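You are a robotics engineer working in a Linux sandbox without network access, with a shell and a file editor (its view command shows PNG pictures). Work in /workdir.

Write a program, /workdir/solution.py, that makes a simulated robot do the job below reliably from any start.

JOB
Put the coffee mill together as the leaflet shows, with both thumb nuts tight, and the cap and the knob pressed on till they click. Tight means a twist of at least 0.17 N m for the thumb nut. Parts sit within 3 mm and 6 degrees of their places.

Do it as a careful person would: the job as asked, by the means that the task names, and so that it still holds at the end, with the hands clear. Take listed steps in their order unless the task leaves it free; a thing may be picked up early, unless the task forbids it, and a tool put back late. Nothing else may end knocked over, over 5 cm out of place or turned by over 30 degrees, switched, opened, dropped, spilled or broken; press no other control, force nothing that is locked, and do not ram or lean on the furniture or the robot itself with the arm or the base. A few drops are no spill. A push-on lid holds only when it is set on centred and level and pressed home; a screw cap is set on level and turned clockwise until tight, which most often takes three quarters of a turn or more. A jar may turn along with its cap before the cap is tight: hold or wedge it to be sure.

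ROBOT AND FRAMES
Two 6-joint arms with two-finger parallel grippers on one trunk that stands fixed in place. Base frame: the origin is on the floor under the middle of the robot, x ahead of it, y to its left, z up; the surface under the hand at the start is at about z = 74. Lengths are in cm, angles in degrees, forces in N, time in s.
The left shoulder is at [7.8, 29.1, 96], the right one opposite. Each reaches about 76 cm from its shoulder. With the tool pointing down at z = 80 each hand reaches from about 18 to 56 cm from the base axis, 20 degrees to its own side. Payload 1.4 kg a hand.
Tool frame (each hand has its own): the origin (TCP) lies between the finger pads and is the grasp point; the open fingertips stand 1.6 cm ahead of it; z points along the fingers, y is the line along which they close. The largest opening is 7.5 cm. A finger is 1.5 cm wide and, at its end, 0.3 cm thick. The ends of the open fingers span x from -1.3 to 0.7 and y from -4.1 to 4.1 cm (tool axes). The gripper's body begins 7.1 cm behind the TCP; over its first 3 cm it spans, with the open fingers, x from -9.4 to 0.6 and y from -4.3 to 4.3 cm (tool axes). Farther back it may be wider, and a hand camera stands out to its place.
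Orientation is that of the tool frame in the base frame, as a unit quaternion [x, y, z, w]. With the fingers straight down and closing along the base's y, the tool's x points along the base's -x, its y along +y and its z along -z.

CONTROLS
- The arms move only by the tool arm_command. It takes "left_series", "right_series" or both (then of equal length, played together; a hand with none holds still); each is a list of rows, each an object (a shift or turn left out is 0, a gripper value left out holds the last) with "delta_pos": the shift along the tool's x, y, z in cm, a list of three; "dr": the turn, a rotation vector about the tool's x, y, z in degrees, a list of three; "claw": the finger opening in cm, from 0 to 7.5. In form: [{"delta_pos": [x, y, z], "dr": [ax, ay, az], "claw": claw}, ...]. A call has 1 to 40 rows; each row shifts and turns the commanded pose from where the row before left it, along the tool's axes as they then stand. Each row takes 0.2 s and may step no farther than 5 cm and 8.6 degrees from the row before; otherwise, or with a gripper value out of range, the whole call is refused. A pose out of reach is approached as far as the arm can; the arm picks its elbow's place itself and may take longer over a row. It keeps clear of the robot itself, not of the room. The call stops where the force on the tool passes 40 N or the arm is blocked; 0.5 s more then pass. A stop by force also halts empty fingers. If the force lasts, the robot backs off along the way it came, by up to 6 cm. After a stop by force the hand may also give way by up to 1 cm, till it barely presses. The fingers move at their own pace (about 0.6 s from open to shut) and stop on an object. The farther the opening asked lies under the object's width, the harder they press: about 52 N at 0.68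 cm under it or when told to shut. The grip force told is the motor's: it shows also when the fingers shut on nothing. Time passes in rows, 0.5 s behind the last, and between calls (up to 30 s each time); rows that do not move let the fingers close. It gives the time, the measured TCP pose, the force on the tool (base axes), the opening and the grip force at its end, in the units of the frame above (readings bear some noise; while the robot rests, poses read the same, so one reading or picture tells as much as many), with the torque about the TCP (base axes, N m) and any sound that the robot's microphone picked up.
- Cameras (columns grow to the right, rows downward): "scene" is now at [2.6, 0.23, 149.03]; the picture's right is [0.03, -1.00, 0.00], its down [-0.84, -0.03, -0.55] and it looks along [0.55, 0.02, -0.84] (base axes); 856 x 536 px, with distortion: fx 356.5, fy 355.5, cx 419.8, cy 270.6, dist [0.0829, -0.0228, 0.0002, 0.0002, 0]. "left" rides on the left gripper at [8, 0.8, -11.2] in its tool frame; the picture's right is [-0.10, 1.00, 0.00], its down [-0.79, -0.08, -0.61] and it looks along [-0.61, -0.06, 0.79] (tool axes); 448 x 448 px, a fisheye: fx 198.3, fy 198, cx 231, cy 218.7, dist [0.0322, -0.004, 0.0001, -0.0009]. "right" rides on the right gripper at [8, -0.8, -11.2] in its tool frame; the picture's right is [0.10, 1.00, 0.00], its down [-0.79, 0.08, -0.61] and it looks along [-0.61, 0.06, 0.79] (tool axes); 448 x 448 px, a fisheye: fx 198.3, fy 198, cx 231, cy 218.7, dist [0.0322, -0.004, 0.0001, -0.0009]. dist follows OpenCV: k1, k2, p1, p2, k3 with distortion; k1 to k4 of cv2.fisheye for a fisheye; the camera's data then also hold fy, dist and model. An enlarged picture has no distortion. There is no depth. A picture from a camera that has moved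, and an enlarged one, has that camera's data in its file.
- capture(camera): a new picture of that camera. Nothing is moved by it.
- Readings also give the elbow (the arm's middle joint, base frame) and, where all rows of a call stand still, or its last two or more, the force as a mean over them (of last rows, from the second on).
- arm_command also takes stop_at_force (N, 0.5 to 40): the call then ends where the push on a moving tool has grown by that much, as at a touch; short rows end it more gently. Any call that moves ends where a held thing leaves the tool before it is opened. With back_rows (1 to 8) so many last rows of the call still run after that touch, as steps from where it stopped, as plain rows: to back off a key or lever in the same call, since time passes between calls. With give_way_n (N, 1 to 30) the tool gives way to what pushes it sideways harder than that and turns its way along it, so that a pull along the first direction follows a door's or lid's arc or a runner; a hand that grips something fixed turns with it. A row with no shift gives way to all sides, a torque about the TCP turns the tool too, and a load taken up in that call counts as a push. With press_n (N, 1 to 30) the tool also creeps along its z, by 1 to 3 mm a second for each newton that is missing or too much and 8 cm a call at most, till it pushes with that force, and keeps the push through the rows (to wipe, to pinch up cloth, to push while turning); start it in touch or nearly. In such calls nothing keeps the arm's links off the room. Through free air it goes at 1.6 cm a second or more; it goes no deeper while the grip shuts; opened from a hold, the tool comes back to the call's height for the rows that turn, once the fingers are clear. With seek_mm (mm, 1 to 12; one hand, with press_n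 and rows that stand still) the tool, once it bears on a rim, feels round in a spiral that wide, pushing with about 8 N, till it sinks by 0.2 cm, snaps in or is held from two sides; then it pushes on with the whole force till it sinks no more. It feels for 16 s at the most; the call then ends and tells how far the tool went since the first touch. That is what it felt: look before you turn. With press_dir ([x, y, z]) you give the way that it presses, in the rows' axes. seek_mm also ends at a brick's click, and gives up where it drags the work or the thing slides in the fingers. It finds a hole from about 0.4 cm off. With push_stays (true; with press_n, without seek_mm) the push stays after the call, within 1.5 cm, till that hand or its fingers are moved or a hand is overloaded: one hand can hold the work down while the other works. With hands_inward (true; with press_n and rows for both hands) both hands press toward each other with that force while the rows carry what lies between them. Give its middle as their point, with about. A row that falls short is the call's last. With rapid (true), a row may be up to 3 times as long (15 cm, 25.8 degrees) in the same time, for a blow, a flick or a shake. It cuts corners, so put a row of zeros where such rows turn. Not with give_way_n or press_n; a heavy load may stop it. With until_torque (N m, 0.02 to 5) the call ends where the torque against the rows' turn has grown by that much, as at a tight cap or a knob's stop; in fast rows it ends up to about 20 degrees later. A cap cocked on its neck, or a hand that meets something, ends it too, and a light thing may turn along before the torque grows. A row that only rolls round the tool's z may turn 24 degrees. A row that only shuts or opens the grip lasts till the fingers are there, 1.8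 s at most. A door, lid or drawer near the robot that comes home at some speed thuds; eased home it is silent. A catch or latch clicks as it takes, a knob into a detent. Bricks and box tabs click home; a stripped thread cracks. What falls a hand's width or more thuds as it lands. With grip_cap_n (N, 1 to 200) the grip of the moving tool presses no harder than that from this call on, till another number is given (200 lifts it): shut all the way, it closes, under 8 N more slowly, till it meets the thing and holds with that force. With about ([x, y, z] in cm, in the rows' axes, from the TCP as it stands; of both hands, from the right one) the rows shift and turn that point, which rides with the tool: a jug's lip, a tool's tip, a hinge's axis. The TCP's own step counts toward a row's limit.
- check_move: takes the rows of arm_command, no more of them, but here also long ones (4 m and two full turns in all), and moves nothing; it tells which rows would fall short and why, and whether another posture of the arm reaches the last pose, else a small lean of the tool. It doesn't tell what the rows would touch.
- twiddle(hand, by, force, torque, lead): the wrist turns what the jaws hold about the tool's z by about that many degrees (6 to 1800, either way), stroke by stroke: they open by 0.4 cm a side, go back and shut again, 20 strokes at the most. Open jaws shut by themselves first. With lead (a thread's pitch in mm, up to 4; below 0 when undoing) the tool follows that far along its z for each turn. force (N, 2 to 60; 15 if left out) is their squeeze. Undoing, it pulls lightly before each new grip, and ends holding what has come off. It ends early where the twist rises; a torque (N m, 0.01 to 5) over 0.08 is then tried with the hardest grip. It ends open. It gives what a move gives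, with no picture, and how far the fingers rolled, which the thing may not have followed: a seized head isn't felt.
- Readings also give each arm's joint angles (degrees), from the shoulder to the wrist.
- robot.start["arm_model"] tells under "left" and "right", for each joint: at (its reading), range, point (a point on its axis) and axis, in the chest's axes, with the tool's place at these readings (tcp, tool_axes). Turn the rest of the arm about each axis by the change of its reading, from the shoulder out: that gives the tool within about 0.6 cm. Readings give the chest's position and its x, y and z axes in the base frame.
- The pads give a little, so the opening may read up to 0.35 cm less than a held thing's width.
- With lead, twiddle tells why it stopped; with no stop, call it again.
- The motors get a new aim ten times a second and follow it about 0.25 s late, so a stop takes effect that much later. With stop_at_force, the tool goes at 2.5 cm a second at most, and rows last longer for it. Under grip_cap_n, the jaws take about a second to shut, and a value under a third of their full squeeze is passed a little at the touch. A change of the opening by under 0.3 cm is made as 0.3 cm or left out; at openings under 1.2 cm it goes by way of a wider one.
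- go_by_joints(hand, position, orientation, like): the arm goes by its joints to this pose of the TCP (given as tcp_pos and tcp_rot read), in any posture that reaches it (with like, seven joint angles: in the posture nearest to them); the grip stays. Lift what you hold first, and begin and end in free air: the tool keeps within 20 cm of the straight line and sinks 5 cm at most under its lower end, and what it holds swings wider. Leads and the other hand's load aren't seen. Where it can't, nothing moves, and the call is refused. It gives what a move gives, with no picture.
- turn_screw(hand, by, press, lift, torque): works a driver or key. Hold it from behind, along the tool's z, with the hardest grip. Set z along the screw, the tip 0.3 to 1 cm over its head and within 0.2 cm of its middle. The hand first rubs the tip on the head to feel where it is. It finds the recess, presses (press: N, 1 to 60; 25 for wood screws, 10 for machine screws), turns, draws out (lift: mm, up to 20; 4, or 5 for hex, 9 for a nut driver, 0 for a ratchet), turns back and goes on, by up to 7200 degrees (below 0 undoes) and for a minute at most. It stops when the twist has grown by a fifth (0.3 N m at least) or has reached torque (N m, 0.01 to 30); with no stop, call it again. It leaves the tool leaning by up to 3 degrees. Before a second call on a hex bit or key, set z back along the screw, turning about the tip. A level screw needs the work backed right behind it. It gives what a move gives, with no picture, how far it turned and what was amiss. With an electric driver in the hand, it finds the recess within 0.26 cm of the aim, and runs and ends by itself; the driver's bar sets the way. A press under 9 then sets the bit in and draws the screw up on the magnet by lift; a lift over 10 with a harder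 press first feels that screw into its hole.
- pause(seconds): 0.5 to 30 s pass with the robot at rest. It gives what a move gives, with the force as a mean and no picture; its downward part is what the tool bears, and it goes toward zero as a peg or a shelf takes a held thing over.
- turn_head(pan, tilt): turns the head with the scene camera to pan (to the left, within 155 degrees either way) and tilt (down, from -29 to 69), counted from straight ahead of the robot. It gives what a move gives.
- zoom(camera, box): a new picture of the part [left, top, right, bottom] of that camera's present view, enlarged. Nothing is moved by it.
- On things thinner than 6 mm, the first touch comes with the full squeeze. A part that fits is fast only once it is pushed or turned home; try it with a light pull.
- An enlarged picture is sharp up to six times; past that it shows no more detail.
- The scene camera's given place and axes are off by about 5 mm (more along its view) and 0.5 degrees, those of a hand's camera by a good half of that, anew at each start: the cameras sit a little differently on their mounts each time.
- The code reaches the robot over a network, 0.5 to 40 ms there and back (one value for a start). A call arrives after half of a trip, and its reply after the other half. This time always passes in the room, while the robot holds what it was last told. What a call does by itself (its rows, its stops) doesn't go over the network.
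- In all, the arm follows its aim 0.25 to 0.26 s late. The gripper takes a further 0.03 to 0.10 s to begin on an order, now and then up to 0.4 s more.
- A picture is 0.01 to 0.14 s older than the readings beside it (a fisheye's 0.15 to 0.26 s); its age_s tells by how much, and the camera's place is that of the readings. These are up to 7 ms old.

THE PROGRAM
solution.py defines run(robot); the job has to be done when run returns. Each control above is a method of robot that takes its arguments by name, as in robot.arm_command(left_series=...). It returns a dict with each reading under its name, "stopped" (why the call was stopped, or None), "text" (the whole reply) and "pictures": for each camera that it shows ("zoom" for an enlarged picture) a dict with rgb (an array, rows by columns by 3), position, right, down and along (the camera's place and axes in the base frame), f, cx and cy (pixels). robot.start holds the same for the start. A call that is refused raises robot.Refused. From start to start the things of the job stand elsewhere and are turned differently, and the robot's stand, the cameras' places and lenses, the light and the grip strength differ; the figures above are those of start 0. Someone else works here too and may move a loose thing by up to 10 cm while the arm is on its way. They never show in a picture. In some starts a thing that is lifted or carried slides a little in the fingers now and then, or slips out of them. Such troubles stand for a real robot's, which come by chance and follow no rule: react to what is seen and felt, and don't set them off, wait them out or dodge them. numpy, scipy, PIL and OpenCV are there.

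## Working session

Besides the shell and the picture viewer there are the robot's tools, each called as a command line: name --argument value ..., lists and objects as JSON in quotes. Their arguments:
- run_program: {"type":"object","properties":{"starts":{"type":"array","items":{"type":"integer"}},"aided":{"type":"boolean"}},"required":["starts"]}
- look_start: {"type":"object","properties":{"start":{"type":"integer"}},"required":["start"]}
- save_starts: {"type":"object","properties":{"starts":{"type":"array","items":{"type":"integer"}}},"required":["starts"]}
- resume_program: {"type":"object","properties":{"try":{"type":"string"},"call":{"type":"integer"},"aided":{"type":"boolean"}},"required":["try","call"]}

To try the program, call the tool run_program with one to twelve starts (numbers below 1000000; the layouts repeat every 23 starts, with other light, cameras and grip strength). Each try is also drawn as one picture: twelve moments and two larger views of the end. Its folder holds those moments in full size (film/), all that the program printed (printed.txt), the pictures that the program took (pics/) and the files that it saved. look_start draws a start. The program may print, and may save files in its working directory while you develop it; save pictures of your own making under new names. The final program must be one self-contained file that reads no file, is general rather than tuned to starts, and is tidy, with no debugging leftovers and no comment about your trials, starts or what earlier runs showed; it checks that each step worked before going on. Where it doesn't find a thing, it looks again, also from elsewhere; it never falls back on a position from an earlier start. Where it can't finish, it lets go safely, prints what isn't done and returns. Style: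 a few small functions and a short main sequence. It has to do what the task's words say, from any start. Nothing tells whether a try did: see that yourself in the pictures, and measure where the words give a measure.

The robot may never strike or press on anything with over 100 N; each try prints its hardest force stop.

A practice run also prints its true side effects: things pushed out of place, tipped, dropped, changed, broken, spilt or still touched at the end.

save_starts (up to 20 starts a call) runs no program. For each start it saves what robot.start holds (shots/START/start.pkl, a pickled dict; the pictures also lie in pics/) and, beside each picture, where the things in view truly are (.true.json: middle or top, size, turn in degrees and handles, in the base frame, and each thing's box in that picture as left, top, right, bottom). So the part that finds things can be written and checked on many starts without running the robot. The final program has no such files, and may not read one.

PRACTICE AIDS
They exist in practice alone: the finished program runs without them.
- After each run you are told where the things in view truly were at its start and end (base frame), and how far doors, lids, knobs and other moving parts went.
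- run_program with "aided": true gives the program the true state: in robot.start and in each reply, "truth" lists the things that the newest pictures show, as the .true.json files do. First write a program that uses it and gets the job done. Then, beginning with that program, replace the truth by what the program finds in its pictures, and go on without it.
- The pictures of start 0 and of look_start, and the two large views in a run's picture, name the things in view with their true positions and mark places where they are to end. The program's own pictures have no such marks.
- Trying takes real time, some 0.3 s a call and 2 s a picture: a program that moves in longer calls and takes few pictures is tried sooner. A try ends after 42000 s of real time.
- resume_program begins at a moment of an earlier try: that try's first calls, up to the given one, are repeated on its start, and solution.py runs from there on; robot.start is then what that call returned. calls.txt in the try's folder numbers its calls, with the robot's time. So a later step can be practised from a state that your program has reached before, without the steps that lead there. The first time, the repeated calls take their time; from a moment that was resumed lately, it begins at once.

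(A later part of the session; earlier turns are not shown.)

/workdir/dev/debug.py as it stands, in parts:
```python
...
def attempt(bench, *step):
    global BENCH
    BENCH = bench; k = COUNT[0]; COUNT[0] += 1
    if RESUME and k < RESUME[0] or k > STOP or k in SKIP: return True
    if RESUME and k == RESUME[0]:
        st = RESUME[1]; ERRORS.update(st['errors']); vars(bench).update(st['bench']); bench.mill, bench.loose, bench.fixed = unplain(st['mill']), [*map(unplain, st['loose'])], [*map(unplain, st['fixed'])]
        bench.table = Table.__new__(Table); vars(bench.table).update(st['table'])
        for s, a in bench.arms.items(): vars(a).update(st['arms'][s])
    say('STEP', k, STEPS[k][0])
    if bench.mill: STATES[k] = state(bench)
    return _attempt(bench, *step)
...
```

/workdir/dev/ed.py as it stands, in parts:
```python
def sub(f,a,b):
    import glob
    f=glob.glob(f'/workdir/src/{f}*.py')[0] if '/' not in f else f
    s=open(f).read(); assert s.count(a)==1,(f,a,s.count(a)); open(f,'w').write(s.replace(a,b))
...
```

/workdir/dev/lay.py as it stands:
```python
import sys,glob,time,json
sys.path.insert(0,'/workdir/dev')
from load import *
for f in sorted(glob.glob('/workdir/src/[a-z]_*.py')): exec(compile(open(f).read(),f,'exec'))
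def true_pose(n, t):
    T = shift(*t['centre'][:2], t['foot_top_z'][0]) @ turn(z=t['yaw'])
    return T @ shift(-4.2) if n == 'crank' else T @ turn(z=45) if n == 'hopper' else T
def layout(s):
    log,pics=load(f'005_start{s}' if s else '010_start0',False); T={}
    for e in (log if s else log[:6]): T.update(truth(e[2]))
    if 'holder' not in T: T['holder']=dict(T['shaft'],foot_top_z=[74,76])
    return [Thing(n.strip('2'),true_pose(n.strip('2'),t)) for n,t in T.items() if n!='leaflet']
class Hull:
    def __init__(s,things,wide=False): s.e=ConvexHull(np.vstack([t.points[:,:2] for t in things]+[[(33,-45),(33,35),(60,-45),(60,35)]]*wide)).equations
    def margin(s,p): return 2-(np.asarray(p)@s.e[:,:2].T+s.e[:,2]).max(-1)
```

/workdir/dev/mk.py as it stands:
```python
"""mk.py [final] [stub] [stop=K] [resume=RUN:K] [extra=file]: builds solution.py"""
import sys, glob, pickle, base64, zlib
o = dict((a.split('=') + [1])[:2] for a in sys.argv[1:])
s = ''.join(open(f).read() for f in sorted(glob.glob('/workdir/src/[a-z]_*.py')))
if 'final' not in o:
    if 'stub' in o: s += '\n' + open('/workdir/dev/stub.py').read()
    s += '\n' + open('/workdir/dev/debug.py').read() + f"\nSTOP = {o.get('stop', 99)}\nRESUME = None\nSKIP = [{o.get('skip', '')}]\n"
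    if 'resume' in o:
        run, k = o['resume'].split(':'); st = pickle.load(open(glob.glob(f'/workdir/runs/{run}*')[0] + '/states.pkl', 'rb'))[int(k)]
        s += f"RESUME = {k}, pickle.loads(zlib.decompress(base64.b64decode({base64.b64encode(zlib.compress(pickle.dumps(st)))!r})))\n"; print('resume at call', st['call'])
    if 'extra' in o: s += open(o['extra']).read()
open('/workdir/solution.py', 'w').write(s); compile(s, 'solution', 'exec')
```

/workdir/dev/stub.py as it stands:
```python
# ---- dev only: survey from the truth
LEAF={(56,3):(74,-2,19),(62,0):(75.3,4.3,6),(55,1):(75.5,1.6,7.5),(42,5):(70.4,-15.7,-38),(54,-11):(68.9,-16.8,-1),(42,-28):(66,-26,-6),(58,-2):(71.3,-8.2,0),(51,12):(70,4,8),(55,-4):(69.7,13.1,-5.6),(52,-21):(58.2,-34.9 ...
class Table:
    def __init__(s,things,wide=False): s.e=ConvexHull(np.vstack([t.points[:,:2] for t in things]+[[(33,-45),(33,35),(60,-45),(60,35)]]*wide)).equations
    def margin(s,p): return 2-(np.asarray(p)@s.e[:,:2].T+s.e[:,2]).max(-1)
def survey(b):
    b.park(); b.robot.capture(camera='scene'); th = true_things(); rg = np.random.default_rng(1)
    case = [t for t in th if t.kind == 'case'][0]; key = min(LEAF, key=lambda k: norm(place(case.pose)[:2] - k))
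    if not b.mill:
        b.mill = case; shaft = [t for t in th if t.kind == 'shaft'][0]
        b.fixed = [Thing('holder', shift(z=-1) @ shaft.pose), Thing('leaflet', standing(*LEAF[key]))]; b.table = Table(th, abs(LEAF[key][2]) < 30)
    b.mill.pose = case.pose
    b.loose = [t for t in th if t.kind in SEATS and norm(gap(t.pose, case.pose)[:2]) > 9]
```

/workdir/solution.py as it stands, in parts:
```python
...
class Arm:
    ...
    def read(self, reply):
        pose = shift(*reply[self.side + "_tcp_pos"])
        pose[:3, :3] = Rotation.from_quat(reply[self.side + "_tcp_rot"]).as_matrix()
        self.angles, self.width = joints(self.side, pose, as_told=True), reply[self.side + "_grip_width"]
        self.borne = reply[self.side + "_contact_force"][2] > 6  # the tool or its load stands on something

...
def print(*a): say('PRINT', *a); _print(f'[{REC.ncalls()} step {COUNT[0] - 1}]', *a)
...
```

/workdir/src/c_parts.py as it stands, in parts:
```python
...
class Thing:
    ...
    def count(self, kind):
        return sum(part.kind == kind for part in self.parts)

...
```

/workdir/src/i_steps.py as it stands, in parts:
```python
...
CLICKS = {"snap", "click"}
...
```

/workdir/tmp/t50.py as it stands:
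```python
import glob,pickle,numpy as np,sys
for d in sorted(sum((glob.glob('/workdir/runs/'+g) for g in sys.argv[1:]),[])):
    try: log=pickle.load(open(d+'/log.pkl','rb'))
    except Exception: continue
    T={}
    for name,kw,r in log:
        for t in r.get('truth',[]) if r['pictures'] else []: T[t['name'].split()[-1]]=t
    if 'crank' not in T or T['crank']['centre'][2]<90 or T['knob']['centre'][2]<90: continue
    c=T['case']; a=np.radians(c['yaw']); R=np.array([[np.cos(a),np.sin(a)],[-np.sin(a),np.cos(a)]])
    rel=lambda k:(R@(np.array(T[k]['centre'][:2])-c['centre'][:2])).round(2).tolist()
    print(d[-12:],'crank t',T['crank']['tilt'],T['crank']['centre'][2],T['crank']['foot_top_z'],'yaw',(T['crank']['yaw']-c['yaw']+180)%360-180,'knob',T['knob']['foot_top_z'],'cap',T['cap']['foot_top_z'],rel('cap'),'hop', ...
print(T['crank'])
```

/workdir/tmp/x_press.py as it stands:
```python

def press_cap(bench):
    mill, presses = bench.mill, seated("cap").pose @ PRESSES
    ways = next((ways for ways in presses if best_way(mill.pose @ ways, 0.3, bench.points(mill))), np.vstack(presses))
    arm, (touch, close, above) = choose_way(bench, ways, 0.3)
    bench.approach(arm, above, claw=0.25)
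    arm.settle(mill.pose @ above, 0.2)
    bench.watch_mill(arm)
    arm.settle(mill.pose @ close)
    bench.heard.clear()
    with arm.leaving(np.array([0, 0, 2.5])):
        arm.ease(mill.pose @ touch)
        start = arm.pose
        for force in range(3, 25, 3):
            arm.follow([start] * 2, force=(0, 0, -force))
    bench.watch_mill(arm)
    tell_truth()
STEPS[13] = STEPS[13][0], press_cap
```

```bash
cd /workdir && python tmp/t50.py '060*'; grep -v "watch\|ease" runs/060_start712/log.txt | cut -c1-130,200-260 | head -50; grep "TRUE" runs/060_start712/log.txt | grep -o "crank[^ ]* [^ ]* [^ ]*"
```

```text
060_start712 crank t 5 91.4 [89.9, 92.8] yaw 1.0 knob [90.7, 94.4] cap [91.9, 93.7] [0.0, 0.0] hop [-0.1, -0.02] shaft t 0
{'name': 'mill crank', 'centre': [41.8, -15.2, 91.4], 'size': [10.2, 2.2, 2.1], 'yaw': -10.0, 'tilt': 5, 'foot_top_z': [89.9, 92.8]}
[552 1211s] STEP 13 pressing it on
[553 1212s]     grip (0.25,) 0.32
[558 1224s]     follow 2 [-0.01 -0.02 -0.05 -0.04  0.23  0.01] 0.03 [0.7, 0.7, 4.3] 0.32
[559 1225s]     follow 2 [-0.05 -0.06 -0.10 -0.17  0.32  0.01] 0.04 [0.0, 0.1, 7.2] 0.32
[560 1226s]     follow 2 [-0.10 -0.03 -0.13 -0.16  0.21  0.11] 0.03 [0.3, -0.2, 10.4] 0.32
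[561 1227s]     follow 2 [-0.10 -0.02 -0.17 -0.31  0.41  0.11] -0.01 [-0.8, 0.8, 11.1] 0.32
[562 1228s]   >> heard: snap
[562 1228s]     follow 2 [-0.14 -0.08 -0.28 -0.35  0.76  0.02] 0.04 [-0.3, 0.0, 15.7] 0.32
[563 1229s]     follow 2 [-0.14 -0.09 -0.30 -0.35  0.64  0.12] -0.01 [-0.3, -1.0, 19.6] 0.32
[564 1230s]     follow 2 [-0.16 -0.12 -0.32 -0.34  0.64  0.01] -0.01 [-0.9, -0.2, 23.6] 0.32
[565 1232s]     follow 2 [-0.28 -0.20 -0.66 -0.69  1.29  0.12] 0.01 [-0.6, -0.2, 24.2] 0.32
[567 1234s]   TRUE case [-0.12 -0.10  0.05  0.13] shaft[-0.1, -0.0, 5.4]y-0t0 ring[0.0, 0.0, 7.9]y-138t0 hopper[-0.1, -0.0, 9.7]y--0.0, -0.1, 15.9]y1t4 nut[4.9, 5.0, 10.1]y119t0 nut[-4.9, -5.
[567 1234s] STEP 14 the knob
[567 1234s] pick right knob [ 34.16 -27.55  74.00] lean 28 w 2.9 q [ -6.00  21.00 133.00  23.00 -31.00 -78.00]
[573 1248s]     grip (0,) 2.75
[575 1250s]   see_load r knob 0.80 [-0.02  0.00  0.00  0.11  0.41  0.00] 
[579 1264s]   see_load r knob 0.82 [ 0.03  0.00 -0.03 -0.10  0.01  0.01] 
[581 1268s]   see_load r knob 0.79 [-0.01 -0.01  0.01 -0.03 -0.06  0.00] 
[583 1268s]   check_seated r crank 0.83 [-0.03  0.03 -0.04  1.02 -1.78  0.34] 
[583 1268s]   TRUE case [-0.12 -0.18  0.05  0.08] shaft[-0.1, -0.0, 5.4]y-0t0 ring[0.0, 0.0, 7.9]y-138t0 hopper[-0.1, -0.0, 9.7]y--0.0, -0.1, 15.9]y1t4 nut[4.9, 5.0, 10.1]y119t0 nut[-4.9, -5.
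[589 1279s]   check_seated r knob 0.94 [ 0.05 -0.05 -0.11  0.09 -0.47 -0.26] 
[589 1279s]   TRUE case [-0.12 -0.18  0.05  0.08] shaft[0.0, 0.0, 5.4]y1t0 ring[0.0, 0.0, 7.9]y-138t0 hopper[-0.1, -0.0, 9.7]y-134 -0.1, 15.9]y1t5 nut[4.9, 5.0, 10.1]y119t0 nut[-4.9, -5.0, 10
[589 1279s] STEP 15 pressing it on
[597 1310s]     grip (0, 6) 4.39
[598 1311s]     grip (0, 12) 4.39
[599 1312s]   >> heard: snap
[599 1312s]     grip (0, 18) 4.3
[600 1313s]     grip (7.2,) 7.21
[604 1323s]   check_seated l crank 0.73 [ 0.29 -0.43 -0.30 -0.32  0.23  1.10] 
[604 1323s]   TRUE case [-0.02 -0.05  0.05 -0.12] shaft[0.0, 0.0, 5.4]y1t0 ring[0.0, 0.0, 7.9]y-138t0 hopper[-0.1, -0.0, 9.7]y-134-0.1, 15.9]y1t5 nut[4.9, 5.0, 10.1]y119t0 nut[-4.9, -5.0, 10.
[605 1323s]   check_seated l knob 0.94 [-0.20  0.20  0.19  1.26  4.80  0.04] 
[605 1323s]   TRUE case [-0.02 -0.05  0.05 -0.12] shaft[0.0, 0.0, 5.4]y1t0 ring[0.0, 0.0, 7.9]y-138t0 hopper[-0.1, -0.0, 9.7]y-134-0.1, 15.9]y1t5 nut[4.9, 5.0, 10.1]y119t0 nut[-4.9, -5.0, 10.
[606 1323s]   check_seated l cap 0.87 [-0.02  0.15  0.07  0.36  0.43 -0.00] 
[606 1323s]   TRUE case [-0.02 -0.05  0.05 -0.12] shaft[0.0, 0.0, 5.4]y1t0 ring[0.0, 0.0, 7.9]y-138t0 hopper[-0.1, -0.0, 9.7]y-134-0.1, 15.9]y1t5 nut[4.9, 5.0, 10.1]y119t0 nut[-4.9, -5.0, 10.
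crank[-0.0, -0.1, 15.9]y1t4
crank[-0.0, -0.1, 15.9]y1t4
crank[-0.0, -0.1, 15.9]y1t5
crank[0.1, -0.1, 15.9]y1t5
crank[0.1, -0.1, 15.9]y1t5
crank[0.1, -0.1, 15.9]y1t5
```

```bash
cd /workdir && for f in runs/*/log.txt; do awk '/STEP/{s=$4} /heard:/{sub(/.*heard: /,""); print s, $0}' $f; done | sort | uniq -c | sort -k2,2n; echo; for f in runs/0[3-6]*/log.txt; do awk -v f=$f '/STEP 13/{on=1;n=0} on&&/follow/{n++} on&&/heard/{print (n+1)*3; exit}' $f; done | sort -n | uniq -c; echo; for f in runs/0[3-6]*/log.txt; do awk '/STEP 15/{on=1} on&&/heard/{h=1} h&&/grip \(0/{print $4,$5; exit}' $f; done | sort | uniq -c
```

```text
      2  thud, thud
     16  thud
      1 2 thud
      1 3 thud, thud
      2 3 thud
      3 4 thud
      3 5 thud
      1 7 thud
      2 9 thud
      1 10 thud, thud
      5 10 thud
      2 11 thud
      4 12 thud
     68 13 snap
      1 14 pop
      1 14 thud
      1 14 thud, thud
      1 15 snap, snap
     61 15 snap

     23 12
     32 15
      4 18
      3 21
      3 27
      1 30
      1 132
      1 255

     15 (0, 12)
      6 (0, 18)
      3 (0, 25)
     37 (0, 6)
```

```bash
cd /workdir && cat dev/ed.py && grep -n "heard\|CLICKS" src/*.py dev/fake.py dev/debug.py
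```

```text
def sub(f,a,b):
    import glob
    f=glob.glob(f'/workdir/src/{f}*.py')[0] if '/' not in f else f
    s=open(f).read(); assert s.count(a)==1,(f,a,s.count(a)); open(f,'w').write(s.replace(a,b))
def redef(f,start,end,new):
    import glob
    f=glob.glob(f'/workdir/src/{f}*.py')[0] if '/' not in f else f
    s=open(f).read(); a=s.index(start); b=s.index(end,a+1) if end else len(s); open(f,'w').write(s[:a]+new+s[b:])
src/e_arm.py:41:    def __init__(self, robot, side, heard):
src/e_arm.py:42:        self.robot, self.side, self.heard = robot, side, heard
src/e_arm.py:77:            self.heard.update(re.findall(r"\w+", reply["text"].partition("heard:")[2].partition("\n")[0]))
src/h_bench.py:11:        self.robot, self.heard = robot, set()
src/h_bench.py:12:        self.arms = {side: Arm(robot, side, self.heard) for side in SHOULDER}
src/i_steps.py:294:CLICKS = {"snap", "click"}
src/i_steps.py:360:    bench.heard.clear()
src/i_steps.py:366:            if bench.heard & CLICKS:
src/i_steps.py:383:    bench.heard -= CLICKS
src/i_steps.py:388:            if bench.heard & CLICKS:
src/i_steps.py:410:        if "pop" in bench.heard:
dev/fake.py:26:        s.t+=.5; rep=dict(text='heard: snap',stopped=None)
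dev/debug.py:89:    return dict(call=REC.ncalls(), errors=dict(ERRORS), bench={k: v for k, v in vars(bench).items() if k not in ('robot', 'arms', 'mill', 'loose', 'fixed', 'table', 'doubted', 'tried', 'heard')}, mill=plain(bench.mill), loose=[plain(t) for t in bench.loose], fixed=[plain(t) for t in bench.fixed], table=vars(bench.table),
dev/debug.py:90:                arms={s: {k: v for k, v in vars(a).items() if k not in ('robot', 'heard', 'load')} for s, a in bench.arms.items()},
```

```bash
cd /workdir && cp -r src old/src_v14b && cat > tmp/e9.py <<'EOF'
import sys; sys.path.insert(0,'/workdir/dev')
from ed import *
sub('h_bench','self.robot, self.heard = robot, set()','self.robot, self.heard = robot, Counter()')
sub('i_steps','CLICKS = {"snap", "click"}\n','')
sub('i_steps','''def press_cap(bench):''','''def latched(bench):
    """How many parts have been heard to click on, and not to pop off again."""
    return bench.heard["snap"] + bench.heard["click"] - bench.heard["pop"]


def press_cap(bench):''')
sub('i_steps','    bench.heard.clear()\n','')
sub('i_steps','''            if bench.heard & CLICKS:
                return
''','''            if latched(bench) > mill.count("knob"):
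                return
''')
sub('i_steps','    bench.heard -= CLICKS\n','')
sub('i_steps','''            if bench.heard & CLICKS:
                break
''','''            if latched(bench) > 1:
                break
''')
sub('i_steps','if "pop" in bench.heard:','if bench.heard["pop"] and latched(bench) < 2:')
sub('/workdir/dev/debug.py',"for s, a in bench.arms.items(): vars(a).update(st['arms'][s])","for s, a in bench.arms.items(): vars(a).update(st['arms'][s])\n        bench.heard['snap'] = (k > 13) + (k > 15)")
EOF
python tmp/e9.py && python dev/mk.py resume=059_start717:14
```

```text
resume at call 550
```

resume_program --try "059_start717" --call 550 --aided true

```text
start 717: the program ran to its end; ended at 1420 s after 90 calls; force stops 0; side effects: none; picture: runs/061_start717/film.png
truly, at the start (base frame, cm): coffee mill case middle [53.9, -11.1, 79.7], turned 153.0 degrees; burr shaft middle [49.6, -25.3, 81.7], turned -97.0 degrees; ring burr middle [34.3, -37.1, 75.4], turned 118.0 degrees; bean hopper middle [54.8, 9.5, 76.3], turned 73.0 degrees; hopper lid middle [33.6, 33.7, 74.8], turned -71.0 degrees; steel spacer middle [42.8, -26.9, 74.5], turned -96.0 degrees; grounds drawer middle [36.9, 14.1, 76.2], turned -41.0 degrees; thumb nut middle [57.0, 20.9, 74.7], turned -92.0 degrees; thumb nut middle [52.0, 21.3, 74.7], turned 160.0 degrees; shaft cap middle [35.6, -44.2, 74.9], turned -24.0 degrees; crank knob middle [32.1, -4.9, 75.7], turned -77.0 degrees; shaft holder middle [49.6, -25.3, 75.0], turned -97.0 degrees
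truly, at the end (base frame, cm): coffee mill case middle [35.5, -10.1, 79.7], turned 170.0 degrees; burr shaft middle [35.6, -10.1, 86.1], turned -102.0 degrees; ring burr middle [35.6, -10.0, 83.3], turned -102.0 degrees; bean hopper middle [35.7, -10.1, 86.0], turned -10.0 degrees; hopper lid middle [35.7, -10.1, 88.7], turned 158.0 degrees; steel spacer middle [35.7, -10.1, 90.1], turned -33.0 degrees; mill crank middle [31.5, -9.2, 91.4], turned 168.0 degrees; grounds drawer middle [36.0, -7.9, 77.4], turned 170.0 degrees; thumb nut middle [29.7, -14.1, 84.8], turned -157.0 degrees; thumb nut middle [41.3, -6.0, 84.8], turned 84.0 degrees; shaft cap middle [35.6, -10.1, 92.8], turned 100.0 degrees; crank knob middle [27.5, -8.4, 92.6], turned -103.0 degrees
[640 step 18] turn_crank check_crank -0.6 now -1.9
real 177 cpu 20 MB 320 feels 0
```

```bash
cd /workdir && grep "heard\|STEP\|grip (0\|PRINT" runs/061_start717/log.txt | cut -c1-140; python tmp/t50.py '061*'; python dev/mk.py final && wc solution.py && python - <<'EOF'
import ast,re,collections
s=open('/workdir/solution.py').read(); t=ast.parse(s)
names=collections.Counter(re.findall(r'\w+',s))
for n in ast.walk(t):
    if isinstance(n,(ast.FunctionDef,ast.ClassDef)) and names[n.name]<2: print('unused',n.name)
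    if isinstance(n,ast.Name) and isinstance(n.ctx,ast.Store) and names[n.id]<2: print('unused var',n.id)
    if isinstance(n,ast.alias) and names[(n.asname or n.name).split('.')[0]]<2: print('unused import',n.name)
print(max(map(len,s.split('\n'))))
EOF
grep -n "truth\|open(\|pickle\|print(" solution.py
```

```text
[550 1229s] STEP 14 the knob
[556 1243s]     grip (0,) 2.75
[572 1271s] STEP 15 pressing it on
[580 1302s]   >> heard: snap
[580 1302s]     grip (0, 6) 4.32
[587 1312s] STEP 16 the drawer
[593 1328s]     grip (0,) 6.34
[617 1387s] STEP 17 shutting it
[630 1411s] STEP 18 checking the crank
[640 1420s] PRINT turn_crank check_crank -0.6 now -1.9
061_start717 crank t 4 91.4 [89.9, 92.8] yaw -2.0 knob [90.8, 94.5] cap [91.9, 93.7] [-0.1, -0.02] hop [-0.2, -0.03] shaft t 0
{'name': 'mill crank', 'centre': [31.5, -9.2, 91.4], 'size': [10.2, 2.2, 2.1], 'yaw': 168.0, 'tilt': 4, 'foot_top_z': [89.9, 92.8]}
  2090  13348 106782 solution.py
147
2076:            print("Trouble:", trouble)
2086:            print("Not done:", ", ".join(name for name, *_ in STEPS[k:]))
```

```bash
cd /workdir && cat src/a_geom.py src/b_shapes.py src/d_fit.py
```

```text
"""Puts the coffee mill together as the leaflet shows.

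The head's camera finds the parts by their shapes and colours. Each hand then measures what it works on with its own
camera, by fitting a model of it to the edges in the picture. The job's steps are listed at the end of this file.
"""
import contextlib
import functools
import heapq
import itertools
import re
from collections import Counter
from dataclasses import dataclass, field

import cv2
import numpy as np
from numpy.linalg import inv, norm
from scipy import ndimage
from scipy.linalg import block_diag
from scipy.spatial import ConvexHull, KDTree
from scipy.spatial.transform import Rotation

# ---------------------------------------------------------------- poses (4 x 4, cm and degrees)

TABLE, TABLE_SIZE = 74.0, (71, 139)


class Trouble(Exception):
    """A step did not go as it should."""


def shift(x=0.0, y=0.0, z=0.0):
    pose = np.eye(4)
    pose[:3, 3] = x, y, z
    return pose


def turn(x=0.0, y=0.0, z=0.0):
    pose = np.eye(4)
    pose[:3, :3] = cv2.Rodrigues(np.radians([x, y, z]))[0]
    return pose


def place(pose):
    return pose[:3, 3].copy()


def rotvec(pose):
    return Rotation.from_matrix(pose[:3, :3]).as_rotvec(degrees=True)


def carry(pose, points):
    return np.asarray(points, float) @ pose[:3, :3].T + pose[:3, 3]


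def nudged(pose, change):
    """The pose shifted by change[:3] and turned on the spot by change[3:], in the outer axes."""
    return shift(*(place(pose) + change[:3])) @ turn(*change[3:]) @ shift(*-place(pose)) @ pose


def gap(start, end):
    """The change that takes one pose to the other."""
    return np.r_[place(end) - place(start), rotvec(end @ inv(start))]


def lever(arm):
    """Turns a change of pose at one point into the change at a point that is fixed to it."""
    return np.block([[np.eye(3), np.radians(np.cross(np.eye(3), arm)).T], [np.zeros((3, 3)), np.eye(3)]])


def bearing(vector):
    return np.degrees(np.arctan2(vector[1], vector[0]))


def yaw(pose):
    return bearing(pose[:, 0])


def tilt(pose):
    return np.degrees(np.arccos(np.clip(pose[2, 2], -1, 1)))


def standing(x, y, angle=0.0):
    return shift(x, y, TABLE) @ turn(z=angle)


# ---------------------------------------------------------------- the arms' kinematics

SHOULDER = {"left": np.array([6.0, 30.0, 96.0]), "right": np.array([6.0, -30.0, 96.0])}
UPPER_ARM, FOREARM, FOREARM_KINK, WRIST_LINK = 26.4, 25.224, 13.8, 7.4
WRIST_TO_TCP = shift(4.4, 0, 16.63)
LOWEST, HIGHEST = np.array([[-120, -40, 28, -88, -88, -118], [120, 118, 170, 85, 88, 118]])
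ERRORS = {side: np.zeros(12) for side in SHOULDER}  # of the six joint readings and the shoulder's pose; learnt by looking


def footing(side, as_told):
    """An arm's joint offsets and its shoulder's pose: the true ones, or those that the robot reckons with."""
    errors = ERRORS[side] * (not as_told)
    return errors[:6], shift(*SHOULDER[side] + errors[6:9]) @ turn(*errors[9:])


def joint_frames(side, q, as_told=False):
    """The frames of the six joints, and last the tool's."""
    offsets, shoulder = footing(side, as_told)
    q = q + offsets
    links = [shoulder @ turn(z=q[0]), shift(x=2) @ turn(y=q[1]),
             shift(z=UPPER_ARM) @ turn(y=q[2] - FOREARM_KINK), shift(z=FOREARM) @ turn(y=q[3] + FOREARM_KINK),
             shift(z=WRIST_LINK) @ turn(x=q[4]), turn(z=q[5]), WRIST_TO_TCP]
    return list(itertools.accumulate(links, np.matmul))


def tool_pose(side, q, as_told=False):
    return joint_frames(side, q, as_told)[-1]


def joints(side, poses, as_told=False):
    """The joint angles for one or many tool poses; for one out of reach, the elbow is just past its range."""
    offsets, shoulder = footing(side, as_told)
    poses, straightest = inv(shoulder) @ poses, 1 if as_told else 0.97
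    x, y, z = np.moveaxis(poses[..., :3, :] @ inv(WRIST_TO_TCP)[:, 3], -1, 0)
    swing, (along, across, upward) = np.arctan2(y, x), np.moveaxis(poses[..., :3, :3], (-2, -1), (0, 1))
    ahead, aside = np.cos(swing) * along + np.sin(swing) * across, np.cos(swing) * across - np.sin(swing) * along
    pitch = np.arctan2(ahead[2], upward[2]) % (2 * np.pi)
    out, up = np.hypot(x, y) - 2 - WRIST_LINK * np.sin(pitch), z - WRIST_LINK * np.cos(pitch)
    bend = np.arccos(np.clip((out**2 + up**2 - UPPER_ARM**2 - FOREARM**2) / (2 * UPPER_ARM * FOREARM), -1, straightest))
    lift = np.arctan2(out, up) - np.arctan2(FOREARM * np.sin(bend), UPPER_ARM + FOREARM * np.cos(bend))
    angles = [swing, lift, bend, pitch - lift - bend, -np.arcsin(aside[2].clip(-1, 1)), np.arctan2(aside[0], aside[1])]
    return np.degrees(np.stack(angles, -1)) + [0, 0, FOREARM_KINK, -FOREARM_KINK, 0, 0] - offsets


def jacobian(side, q):
    """The tool's shift (cm) and turn (degrees) for one degree of each joint."""
    *frames, tool = joint_frames(side, q)
    axes = np.array([frame[:3, k] for frame, k in zip(frames, (2, 1, 1, 1, 0, 2))])
    levers = place(tool) - [place(frame) for frame in frames]
    return np.c_[np.radians(np.cross(axes, levers)), axes].T


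def hand_pose(point, heading, lean):
    """The tool with its fingertips at a point, closing level, and leaning from straight down towards a heading."""
    return shift(*point) @ turn(z=heading) @ turn(y=180 - lean) @ shift(z=-1.6)


def outward(side, point):
    return bearing(np.asarray(point)[:2] - SHOULDER[side][:2])


# ---------------------------------------------------------------- shapes; a model is a list of (shape, pose)


def spaced(start, end, step):
    count = int(norm(end - start) / step + 0.613)
    return start + np.outer((np.arange(count) + 0.5) / max(count, 1), end - start)


class Turned:
    """A solid of revolution about z. Its (radius, z) corners run from the bottom inside, out, up and back in."""

    def __init__(self, corners, soft=()):
        self.start = np.array(corners, float) + np.outer(np.arange(len(corners)), [0, 1e-4])
        self.end = np.roll(self.start, -1, axis=0)
        self.normal = (self.end - self.start) @ [[0, -1], [1, 0]]
        self.sharp = ~np.isin(np.arange(len(corners)), soft)
        angles = np.linspace(0, 2 * np.pi, 12, endpoint=False)
        self.corners = np.array([(r * np.cos(a), r * np.sin(a), z) for r, z in corners for a in angles])
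        self.pieces = [self.corners[12 * k:12 * k + 24] for k in np.flatnonzero(self.normal[:, 0] > 0.02)]

    def edges(self, eye, step):
        """Rows of point and direction along the creases and the outline that face the eye."""
        found, away, side = [], norm(eye[:2]), np.arctan2(eye[1], eye[0])
        for k, (r, z) in enumerate(self.start):
            angles = np.linspace(0, 2 * np.pi, int(2 * np.pi * r / step), endpoint=False)
            cos, sin, one = np.cos(angles + side), np.sin(angles + side), np.ones(len(angles))
            before, after = self.normal[[k - 1, k]] @ [away * np.cos(angles) - r, (eye[2] - z) * one] > 0
            found.append(np.c_[r * cos, r * sin, z * one, -sin, cos, 0 * one][(before != after) | after & self.sharp[k]])
            graze = (r - (eye[2] - z) * self.normal[k, 1] / self.normal[k, 0]) / away
            if abs(graze) < 1 and self.normal[k, 0] > 0.01:
                for angle in side + np.arccos(graze), side - np.arccos(graze):
                    lift = np.array([[np.cos(angle), np.sin(angle), 0], [0, 0, 1]])
                    points = spaced(self.start[k] @ lift, self.end[k] @ lift, step)
                    found.append(np.c_[points, 0 * points + (self.end[k] - self.start[k]) @ lift])
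        return np.vstack(found)

    def surface(self, step):
        profile = np.vstack([self.start, *(spaced(a, b, step) for a, b in zip(self.start, self.end))])
        return np.array([(r * np.cos(a), r * np.sin(a), z) for r, z in profile
                         for a in np.arange(0, 2 * np.pi, step / (r + 0.2))])

    def hides(self, points, rays):
        """Whether each ray, from its point on, passes through the surface."""
        (r0, z0), (r1, z1) = self.start.T[:, :, None], self.end.T[:, :, None]
        slope = (r1 - r0) / (z1 - z0)
        radius, growth = r0 + slope * (points[:, 2] - z0), slope * rays[:, 2]
        a = (rays[:, :2]**2).sum(1) - growth**2
        b = (rays[:, :2] * points[:, :2]).sum(1) - radius * growth
        square = b**2 - a * ((points[:, :2]**2).sum(1) - radius**2)
        way = (-b + np.multiply.outer([-1, 1], np.sqrt(np.abs(square)))) / a
        z = points[:, 2] + way * rays[:, 2]
        return ((square > 0) & (way > 0) & ((z - z0) * (z - z1) <= 0)).any((0, 1))


class Block:
    """A convex solid, given by its corners."""

    def __init__(self, corners):
        self.corners = np.array(corners, float)
        hull, self.pieces = ConvexHull(self.corners), [self.corners]
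        self.planes, self.faces = hull.equations, self.corners[hull.simplices]
        self.creases = [(i, j, self.corners[np.delete(hull.simplices[i], k)])
                        for (i, k), j in np.ndenumerate(hull.neighbors)
                        if i < j and self.planes[i, :3] @ self.planes[j, :3] < 0.99]

    def edges(self, eye, step):
        found, facing = [np.zeros((0, 6))], self.planes @ np.r_[eye, 1] > 0
        for i, j, (start, end) in self.creases:
            if facing[i] or facing[j]:
                points = spaced(start, end, step)
                found.append(np.hstack([points, 0 * points + end - start]))
        return np.vstack(found)

    def surface(self, step):
        count = int(norm(np.ptp(self.corners, axis=0)) / step) + 1
        shares = np.array([(i, j, count - i - j) for i in range(count + 1) for j in range(count + 1 - i)]) / count
        return (shares @ self.faces).reshape(-1, 3)

    def hides(self, points, rays):
        closing = rays @ self.planes[:, :3].T + 1e-12
        way = -(points @ self.planes[:, :3].T + self.planes[:, 3]) / closing
        return np.where(closing < 0, way, 0).max(1).clip(0) < np.where(closing > 0, way, np.inf).min(1)


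def turned(corners, soft=(), x=0.0, y=0.0):
    return [(Turned(corners, soft), shift(x, y))]


def tube(inner, outer, bottom, top, x=0.0, y=0.0):
    return turned([(inner, bottom), (outer, bottom), (outer, top), (inner, top)], x=x, y=y)


def box(xs, ys, zs):
    return [(Block(list(itertools.product(xs, ys, zs))), np.eye(4))]


def posed(model, pose):
    return [(shape, pose @ local) for shape, local in model]


def in_sight(points, eye, shapes):
    """The numbers of the points that no shape hides from the eye."""
    numbers = np.arange(len(points))
    for shape, pose in shapes:
        rays = (eye - points[numbers]) / norm(eye - points[numbers], axis=1)[:, None]
        numbers = numbers[~shape.hides(carry(inv(pose), points[numbers] + 0.05 * rays), rays @ pose[:3, :3])]
    return numbers


def outline(model, eye, step, others=()):
    """Points and directions along those edges of a model that neither it nor the others hide."""
    rows = [(shape.edges(carry(inv(pose), eye), step), pose) for shape, pose in model]
    points = np.vstack([carry(pose, row[:, :3]) for row, pose in rows])
    directions = np.vstack([row[:, 3:] @ pose[:3, :3].T for row, pose in rows])
    seen = in_sight(points, eye, [*model, *others])
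    return points[seen], directions[seen] / norm(directions[seen], axis=1)[:, None]


def corners(model):
    return np.vstack([carry(pose, shape.corners) for shape, pose in model])


def surface(model, step=0.6):
    """Points all over a model, about a step apart."""
    points = np.vstack([carry(pose, shape.surface(step)) for shape, pose in model])
    return points[np.unique(np.round(points / (0.7 * step)), axis=0, return_index=True)[1]]


def close_to(corners, points, reach):
    """Those of the points that lie within a reach of the box around some corners."""
    for axis in 2, 1, 0:
        points = points[(points[:, axis] > corners[:, axis].min() - reach) & (points[:, axis] < corners[:, axis].max() + reach)]
    return points


def clearance(blocks, pose, points):
    """How far the nearest point stays from a model of blocks at a pose; 3 cm at the most."""
    points, least = close_to(corners(blocks), carry(inv(pose), points), 3), 3.0
    for block, local in blocks if len(points) else ():
        own = close_to(block.corners, carry(inv(local), points), least)
        least = (own @ block.planes[:, :3].T + block.planes[:, 3]).max(1).min(initial=least)
    return least


# ---------------------------------------------------------------- fitting a model to the edges in pictures


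def camera_pose(data):
    return np.r_[np.c_[data["right"], data["down"], data["along"], data["position"]], [[0, 0, 0, 1]]]


class Picture:
    """A picture without distortion, and the pose of its camera."""

    def __init__(self, data, pose=None):
        self.rgb, self.f, self.centre = data["rgb"], data["f"], np.array([data["cx"], data["cy"]])
        self.pose = camera_pose(data) if pose is None else pose
        self.size = np.array(self.rgb.shape[1::-1])
        self.smooth = cv2.GaussianBlur(self.rgb.astype(np.float32), (0, 0), 0.8)
        self.grain = max(0.4, np.median(norm(self.smooth[::5, 2::5] - self.smooth[::5, :-2:5], axis=2)) / 2)

    def pixels(self, points):
        local = (points - self.pose[:3, 3]) @ self.pose[:3, :3]
        return self.centre + self.f * local[..., :2] / np.maximum(local[..., 2:], 0.1)

    def on_level(self, pixels, z):
        rays = (np.asarray(pixels) - self.centre) / self.f @ self.pose[:3, :2].T + self.pose[:3, 2]
        return place(self.pose) + rays * (z - self.pose[2, 3]) / rays[..., 2:]

    def scale(self, point):
        return self.f / max(carry(inv(self.pose), point)[2], 1.0)

    def trace(self, model, pose, others, step):
        """A model's edge pixels, their normals, and how the pixels move with a change of the pose."""
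        points, directions = outline(posed(model, pose), place(self.pose), step / self.scale(place(pose)), others)
        pixels = self.pixels(points)
        inside = ((pixels > 2) & (pixels < self.size - 3)).all(1)
        points, directions, pixels = points[inside], directions[inside], pixels[inside]
        normals = (self.pixels(points + 1e-3 * directions) - pixels) @ [[0, 1], [-1, 0]]
        moves = [axis + 0 * points for axis in np.eye(3)] + [np.cross(np.radians(axis), points - place(pose)) for axis in np.eye(3)]
        flow = np.stack([self.pixels(points + 1e-3 * move) - pixels for move in moves], -1) * 1e3
        return pixels, normals / (norm(normals, axis=1)[:, None] + 1e-12), flow

    def edges_across(self, pixels, normals, reach):
        """Offsets and strengths (0 to 1) of the picture's edges along each normal."""
        offsets = np.arange(-reach - 4.0, reach + 5)
        spots = (pixels[:, None, None] + normals[:, None, None] * offsets[:, None]
                 + (normals @ [[0, 1], [-1, 0]])[:, None, None] * np.linspace(-3, 3, 5)[:, None, None])
        strips = cv2.remap(self.smooth, spots.reshape(len(pixels), -1, 2).astype(np.float32), None, cv2.INTER_CUBIC,
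                           borderMode=cv2.BORDER_REPLICATE).reshape(len(pixels), 5, -1, 3)
        across = norm(np.gradient(strips.mean(1), axis=1), axis=2)
        along = norm(strips[:, 3:].mean(1) - strips[:, :2].mean(1), axis=2)[:, 4:-4] / 4.5
        before, here, after = across[:, 3:-5], across[:, 4:-4], across[:, 5:-3]
        clear = (here - 2 * along - 0.5 * np.minimum(across[:, 1:-7], across[:, 7:-1]) - 0.3 * self.grain).clip(0)
        strength = ((here > before) & (here >= after)) * clear / (clear + 1.5 * self.grain)
        return offsets[4:-4] + 0.5 * (after - before) / (2 * here - before - after).clip(1e-3), strength

    def edge_maps(self, low, high, cell):
        """For eight directions, how edgy each cell of a part of the picture is."""
        fine = max(1.0, cell / 3)
        size = np.maximum(((high - low) / fine).astype(int), 8)
        part = cv2.warpAffine(cv2.GaussianBlur(self.smooth, (0, 0), 0.7 * fine), np.c_[np.eye(2), -low] / fine,
                              tuple(size), borderMode=cv2.BORDER_REPLICATE)
        down, right = np.gradient(part, axis=(0, 1))
        angles = np.arange(8, dtype=np.float32) * np.pi / 8
        steep = np.array([norm(right * np.cos(a) + down * np.sin(a), axis=2) for a in angles])
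        clear = (steep - 2 * np.roll(steep, 4, 0) - ndimage.grey_opening(steep, (1, 7, 7)) - 0.5 * self.grain).clip(0)
        return clear / (clear + 1.0 + self.grain), fine


def search(model, pose, picture, spread, others=()):
    """The rough pose, within about twice the spread, at which most of a model's edges show in the picture."""
    size = np.ptp(picture.pixels(corners(posed(model, pose))), axis=0).clip(20, 500).mean()
    pixels, normals, flow = picture.trace(model, pose, others, max(2.0, size / 25))
    if len(pixels) < 10:
        return pose
    margin = (2.5 * norm(flow * spread, axis=2).max(0) + 0.1 * size).clip(0, 250)
    low, cell = (pixels.min(0) - margin).clip(0), max(1.0, size / 70)
    maps, fine = picture.edge_maps(low, np.minimum(pixels.max(0) + margin, picture.size), cell)
    layers = np.round(np.arctan2(normals[:, 1], normals[:, 0]) * 8 / np.pi).astype(int) % 8
    stir = np.einsum("nki,nkj->ij", flow * spread, flow * spread) / len(pixels)
    random, best = np.random.default_rng(0), np.zeros((1, 6))
    for wander, slack in (1e3, 4), (4, 2), (2, 1), (1, 0.5):
        width = 2 * int(slack * cell / fine * 0.6) + 1
        wide = ndimage.uniform_filter(ndimage.maximum_filter(maps, (1, width, width)), (1, width, width))
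        wide -= 0.7 * ndimage.uniform_filter(wide, (1, 4 * width + 9, 4 * width + 9))
        steps = random.multivariate_normal(np.zeros(6), inv(np.eye(6) + 4 * stir / (wander * cell)**2), 4000)
        tries = np.r_[best, np.resize(best, steps.shape) + steps * (1 if wander > 4 else 0.7)]
        spots = ((pixels - low)[:, :, None] + flow * spread @ tries.T) / fine + 0.5
        rows, columns = spots[:, 1].clip(0, wide.shape[1] - 1).astype(int), spots[:, 0].clip(0, wide.shape[2] - 1).astype(int)
        scores = wide[layers[:, None], rows, columns].mean(0) - 0.002 * (tries**2).sum(1)
        best = tries[np.argsort(-scores)[:int(20 * slack)]]
    return nudged(pose, best[0] * spread)


@dataclass
class Fit:
    pose: np.ndarray
    share: float  # of the model's edge points that were found in the picture
    count: int = 0
    doubt: np.ndarray = None  # the pose's covariance


def refine(model, pose, pictures, spread, others=(), expected=None, reach=6):
    """Draws a model's edges onto the pictures'."""
    expected, share = pose if expected is None else expected, 0.0
    stiffness = np.diag(np.maximum(spread, 1e-4)**-2.0)
    for blurs in np.geomspace(reach / 2, 0.7, 18).reshape(3, 6):
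        traces = [(picture, *picture.trace(model, pose, others, 4)) for picture in pictures]
        found = [(*picture.edges_across(pixels, normals, reach), np.einsum("nk,nkj->nj", normals, flow))
                 for picture, pixels, normals, flow in traces if len(pixels) > 5]
        if not found:
            return Fit(pose, 0.0)
        offsets, strength, slopes = (np.vstack(column) for column in zip(*found))
        change, pull = np.zeros(6), gap(pose, expected)
        for blur in np.repeat(blurs, 3):
            miss = offsets - (slopes @ change)[:, None]
            weights = strength * np.exp(-0.5 * (miss / blur)**2)
            weights /= weights.sum(1, keepdims=True) + 0.25
            normal = 0.3 * slopes.T * weights.sum(1) @ slopes + stiffness
            change = np.linalg.solve(normal, 0.3 * slopes.T @ (weights * offsets).sum(1) + stiffness @ pull)
        pose, share = nudged(pose, change), (2 * strength * np.exp(-0.5 * miss**2)).max(1).clip(0, 1).mean()
    return Fit(pose, float(share), len(offsets), inv(normal) * len(offsets) / 40)


def locate(model, pose, picture, spread, others=()):
    spread = np.asarray(spread, float)
    return refine(model, search(model, pose, picture, spread, others), [picture], spread, others, pose)
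```

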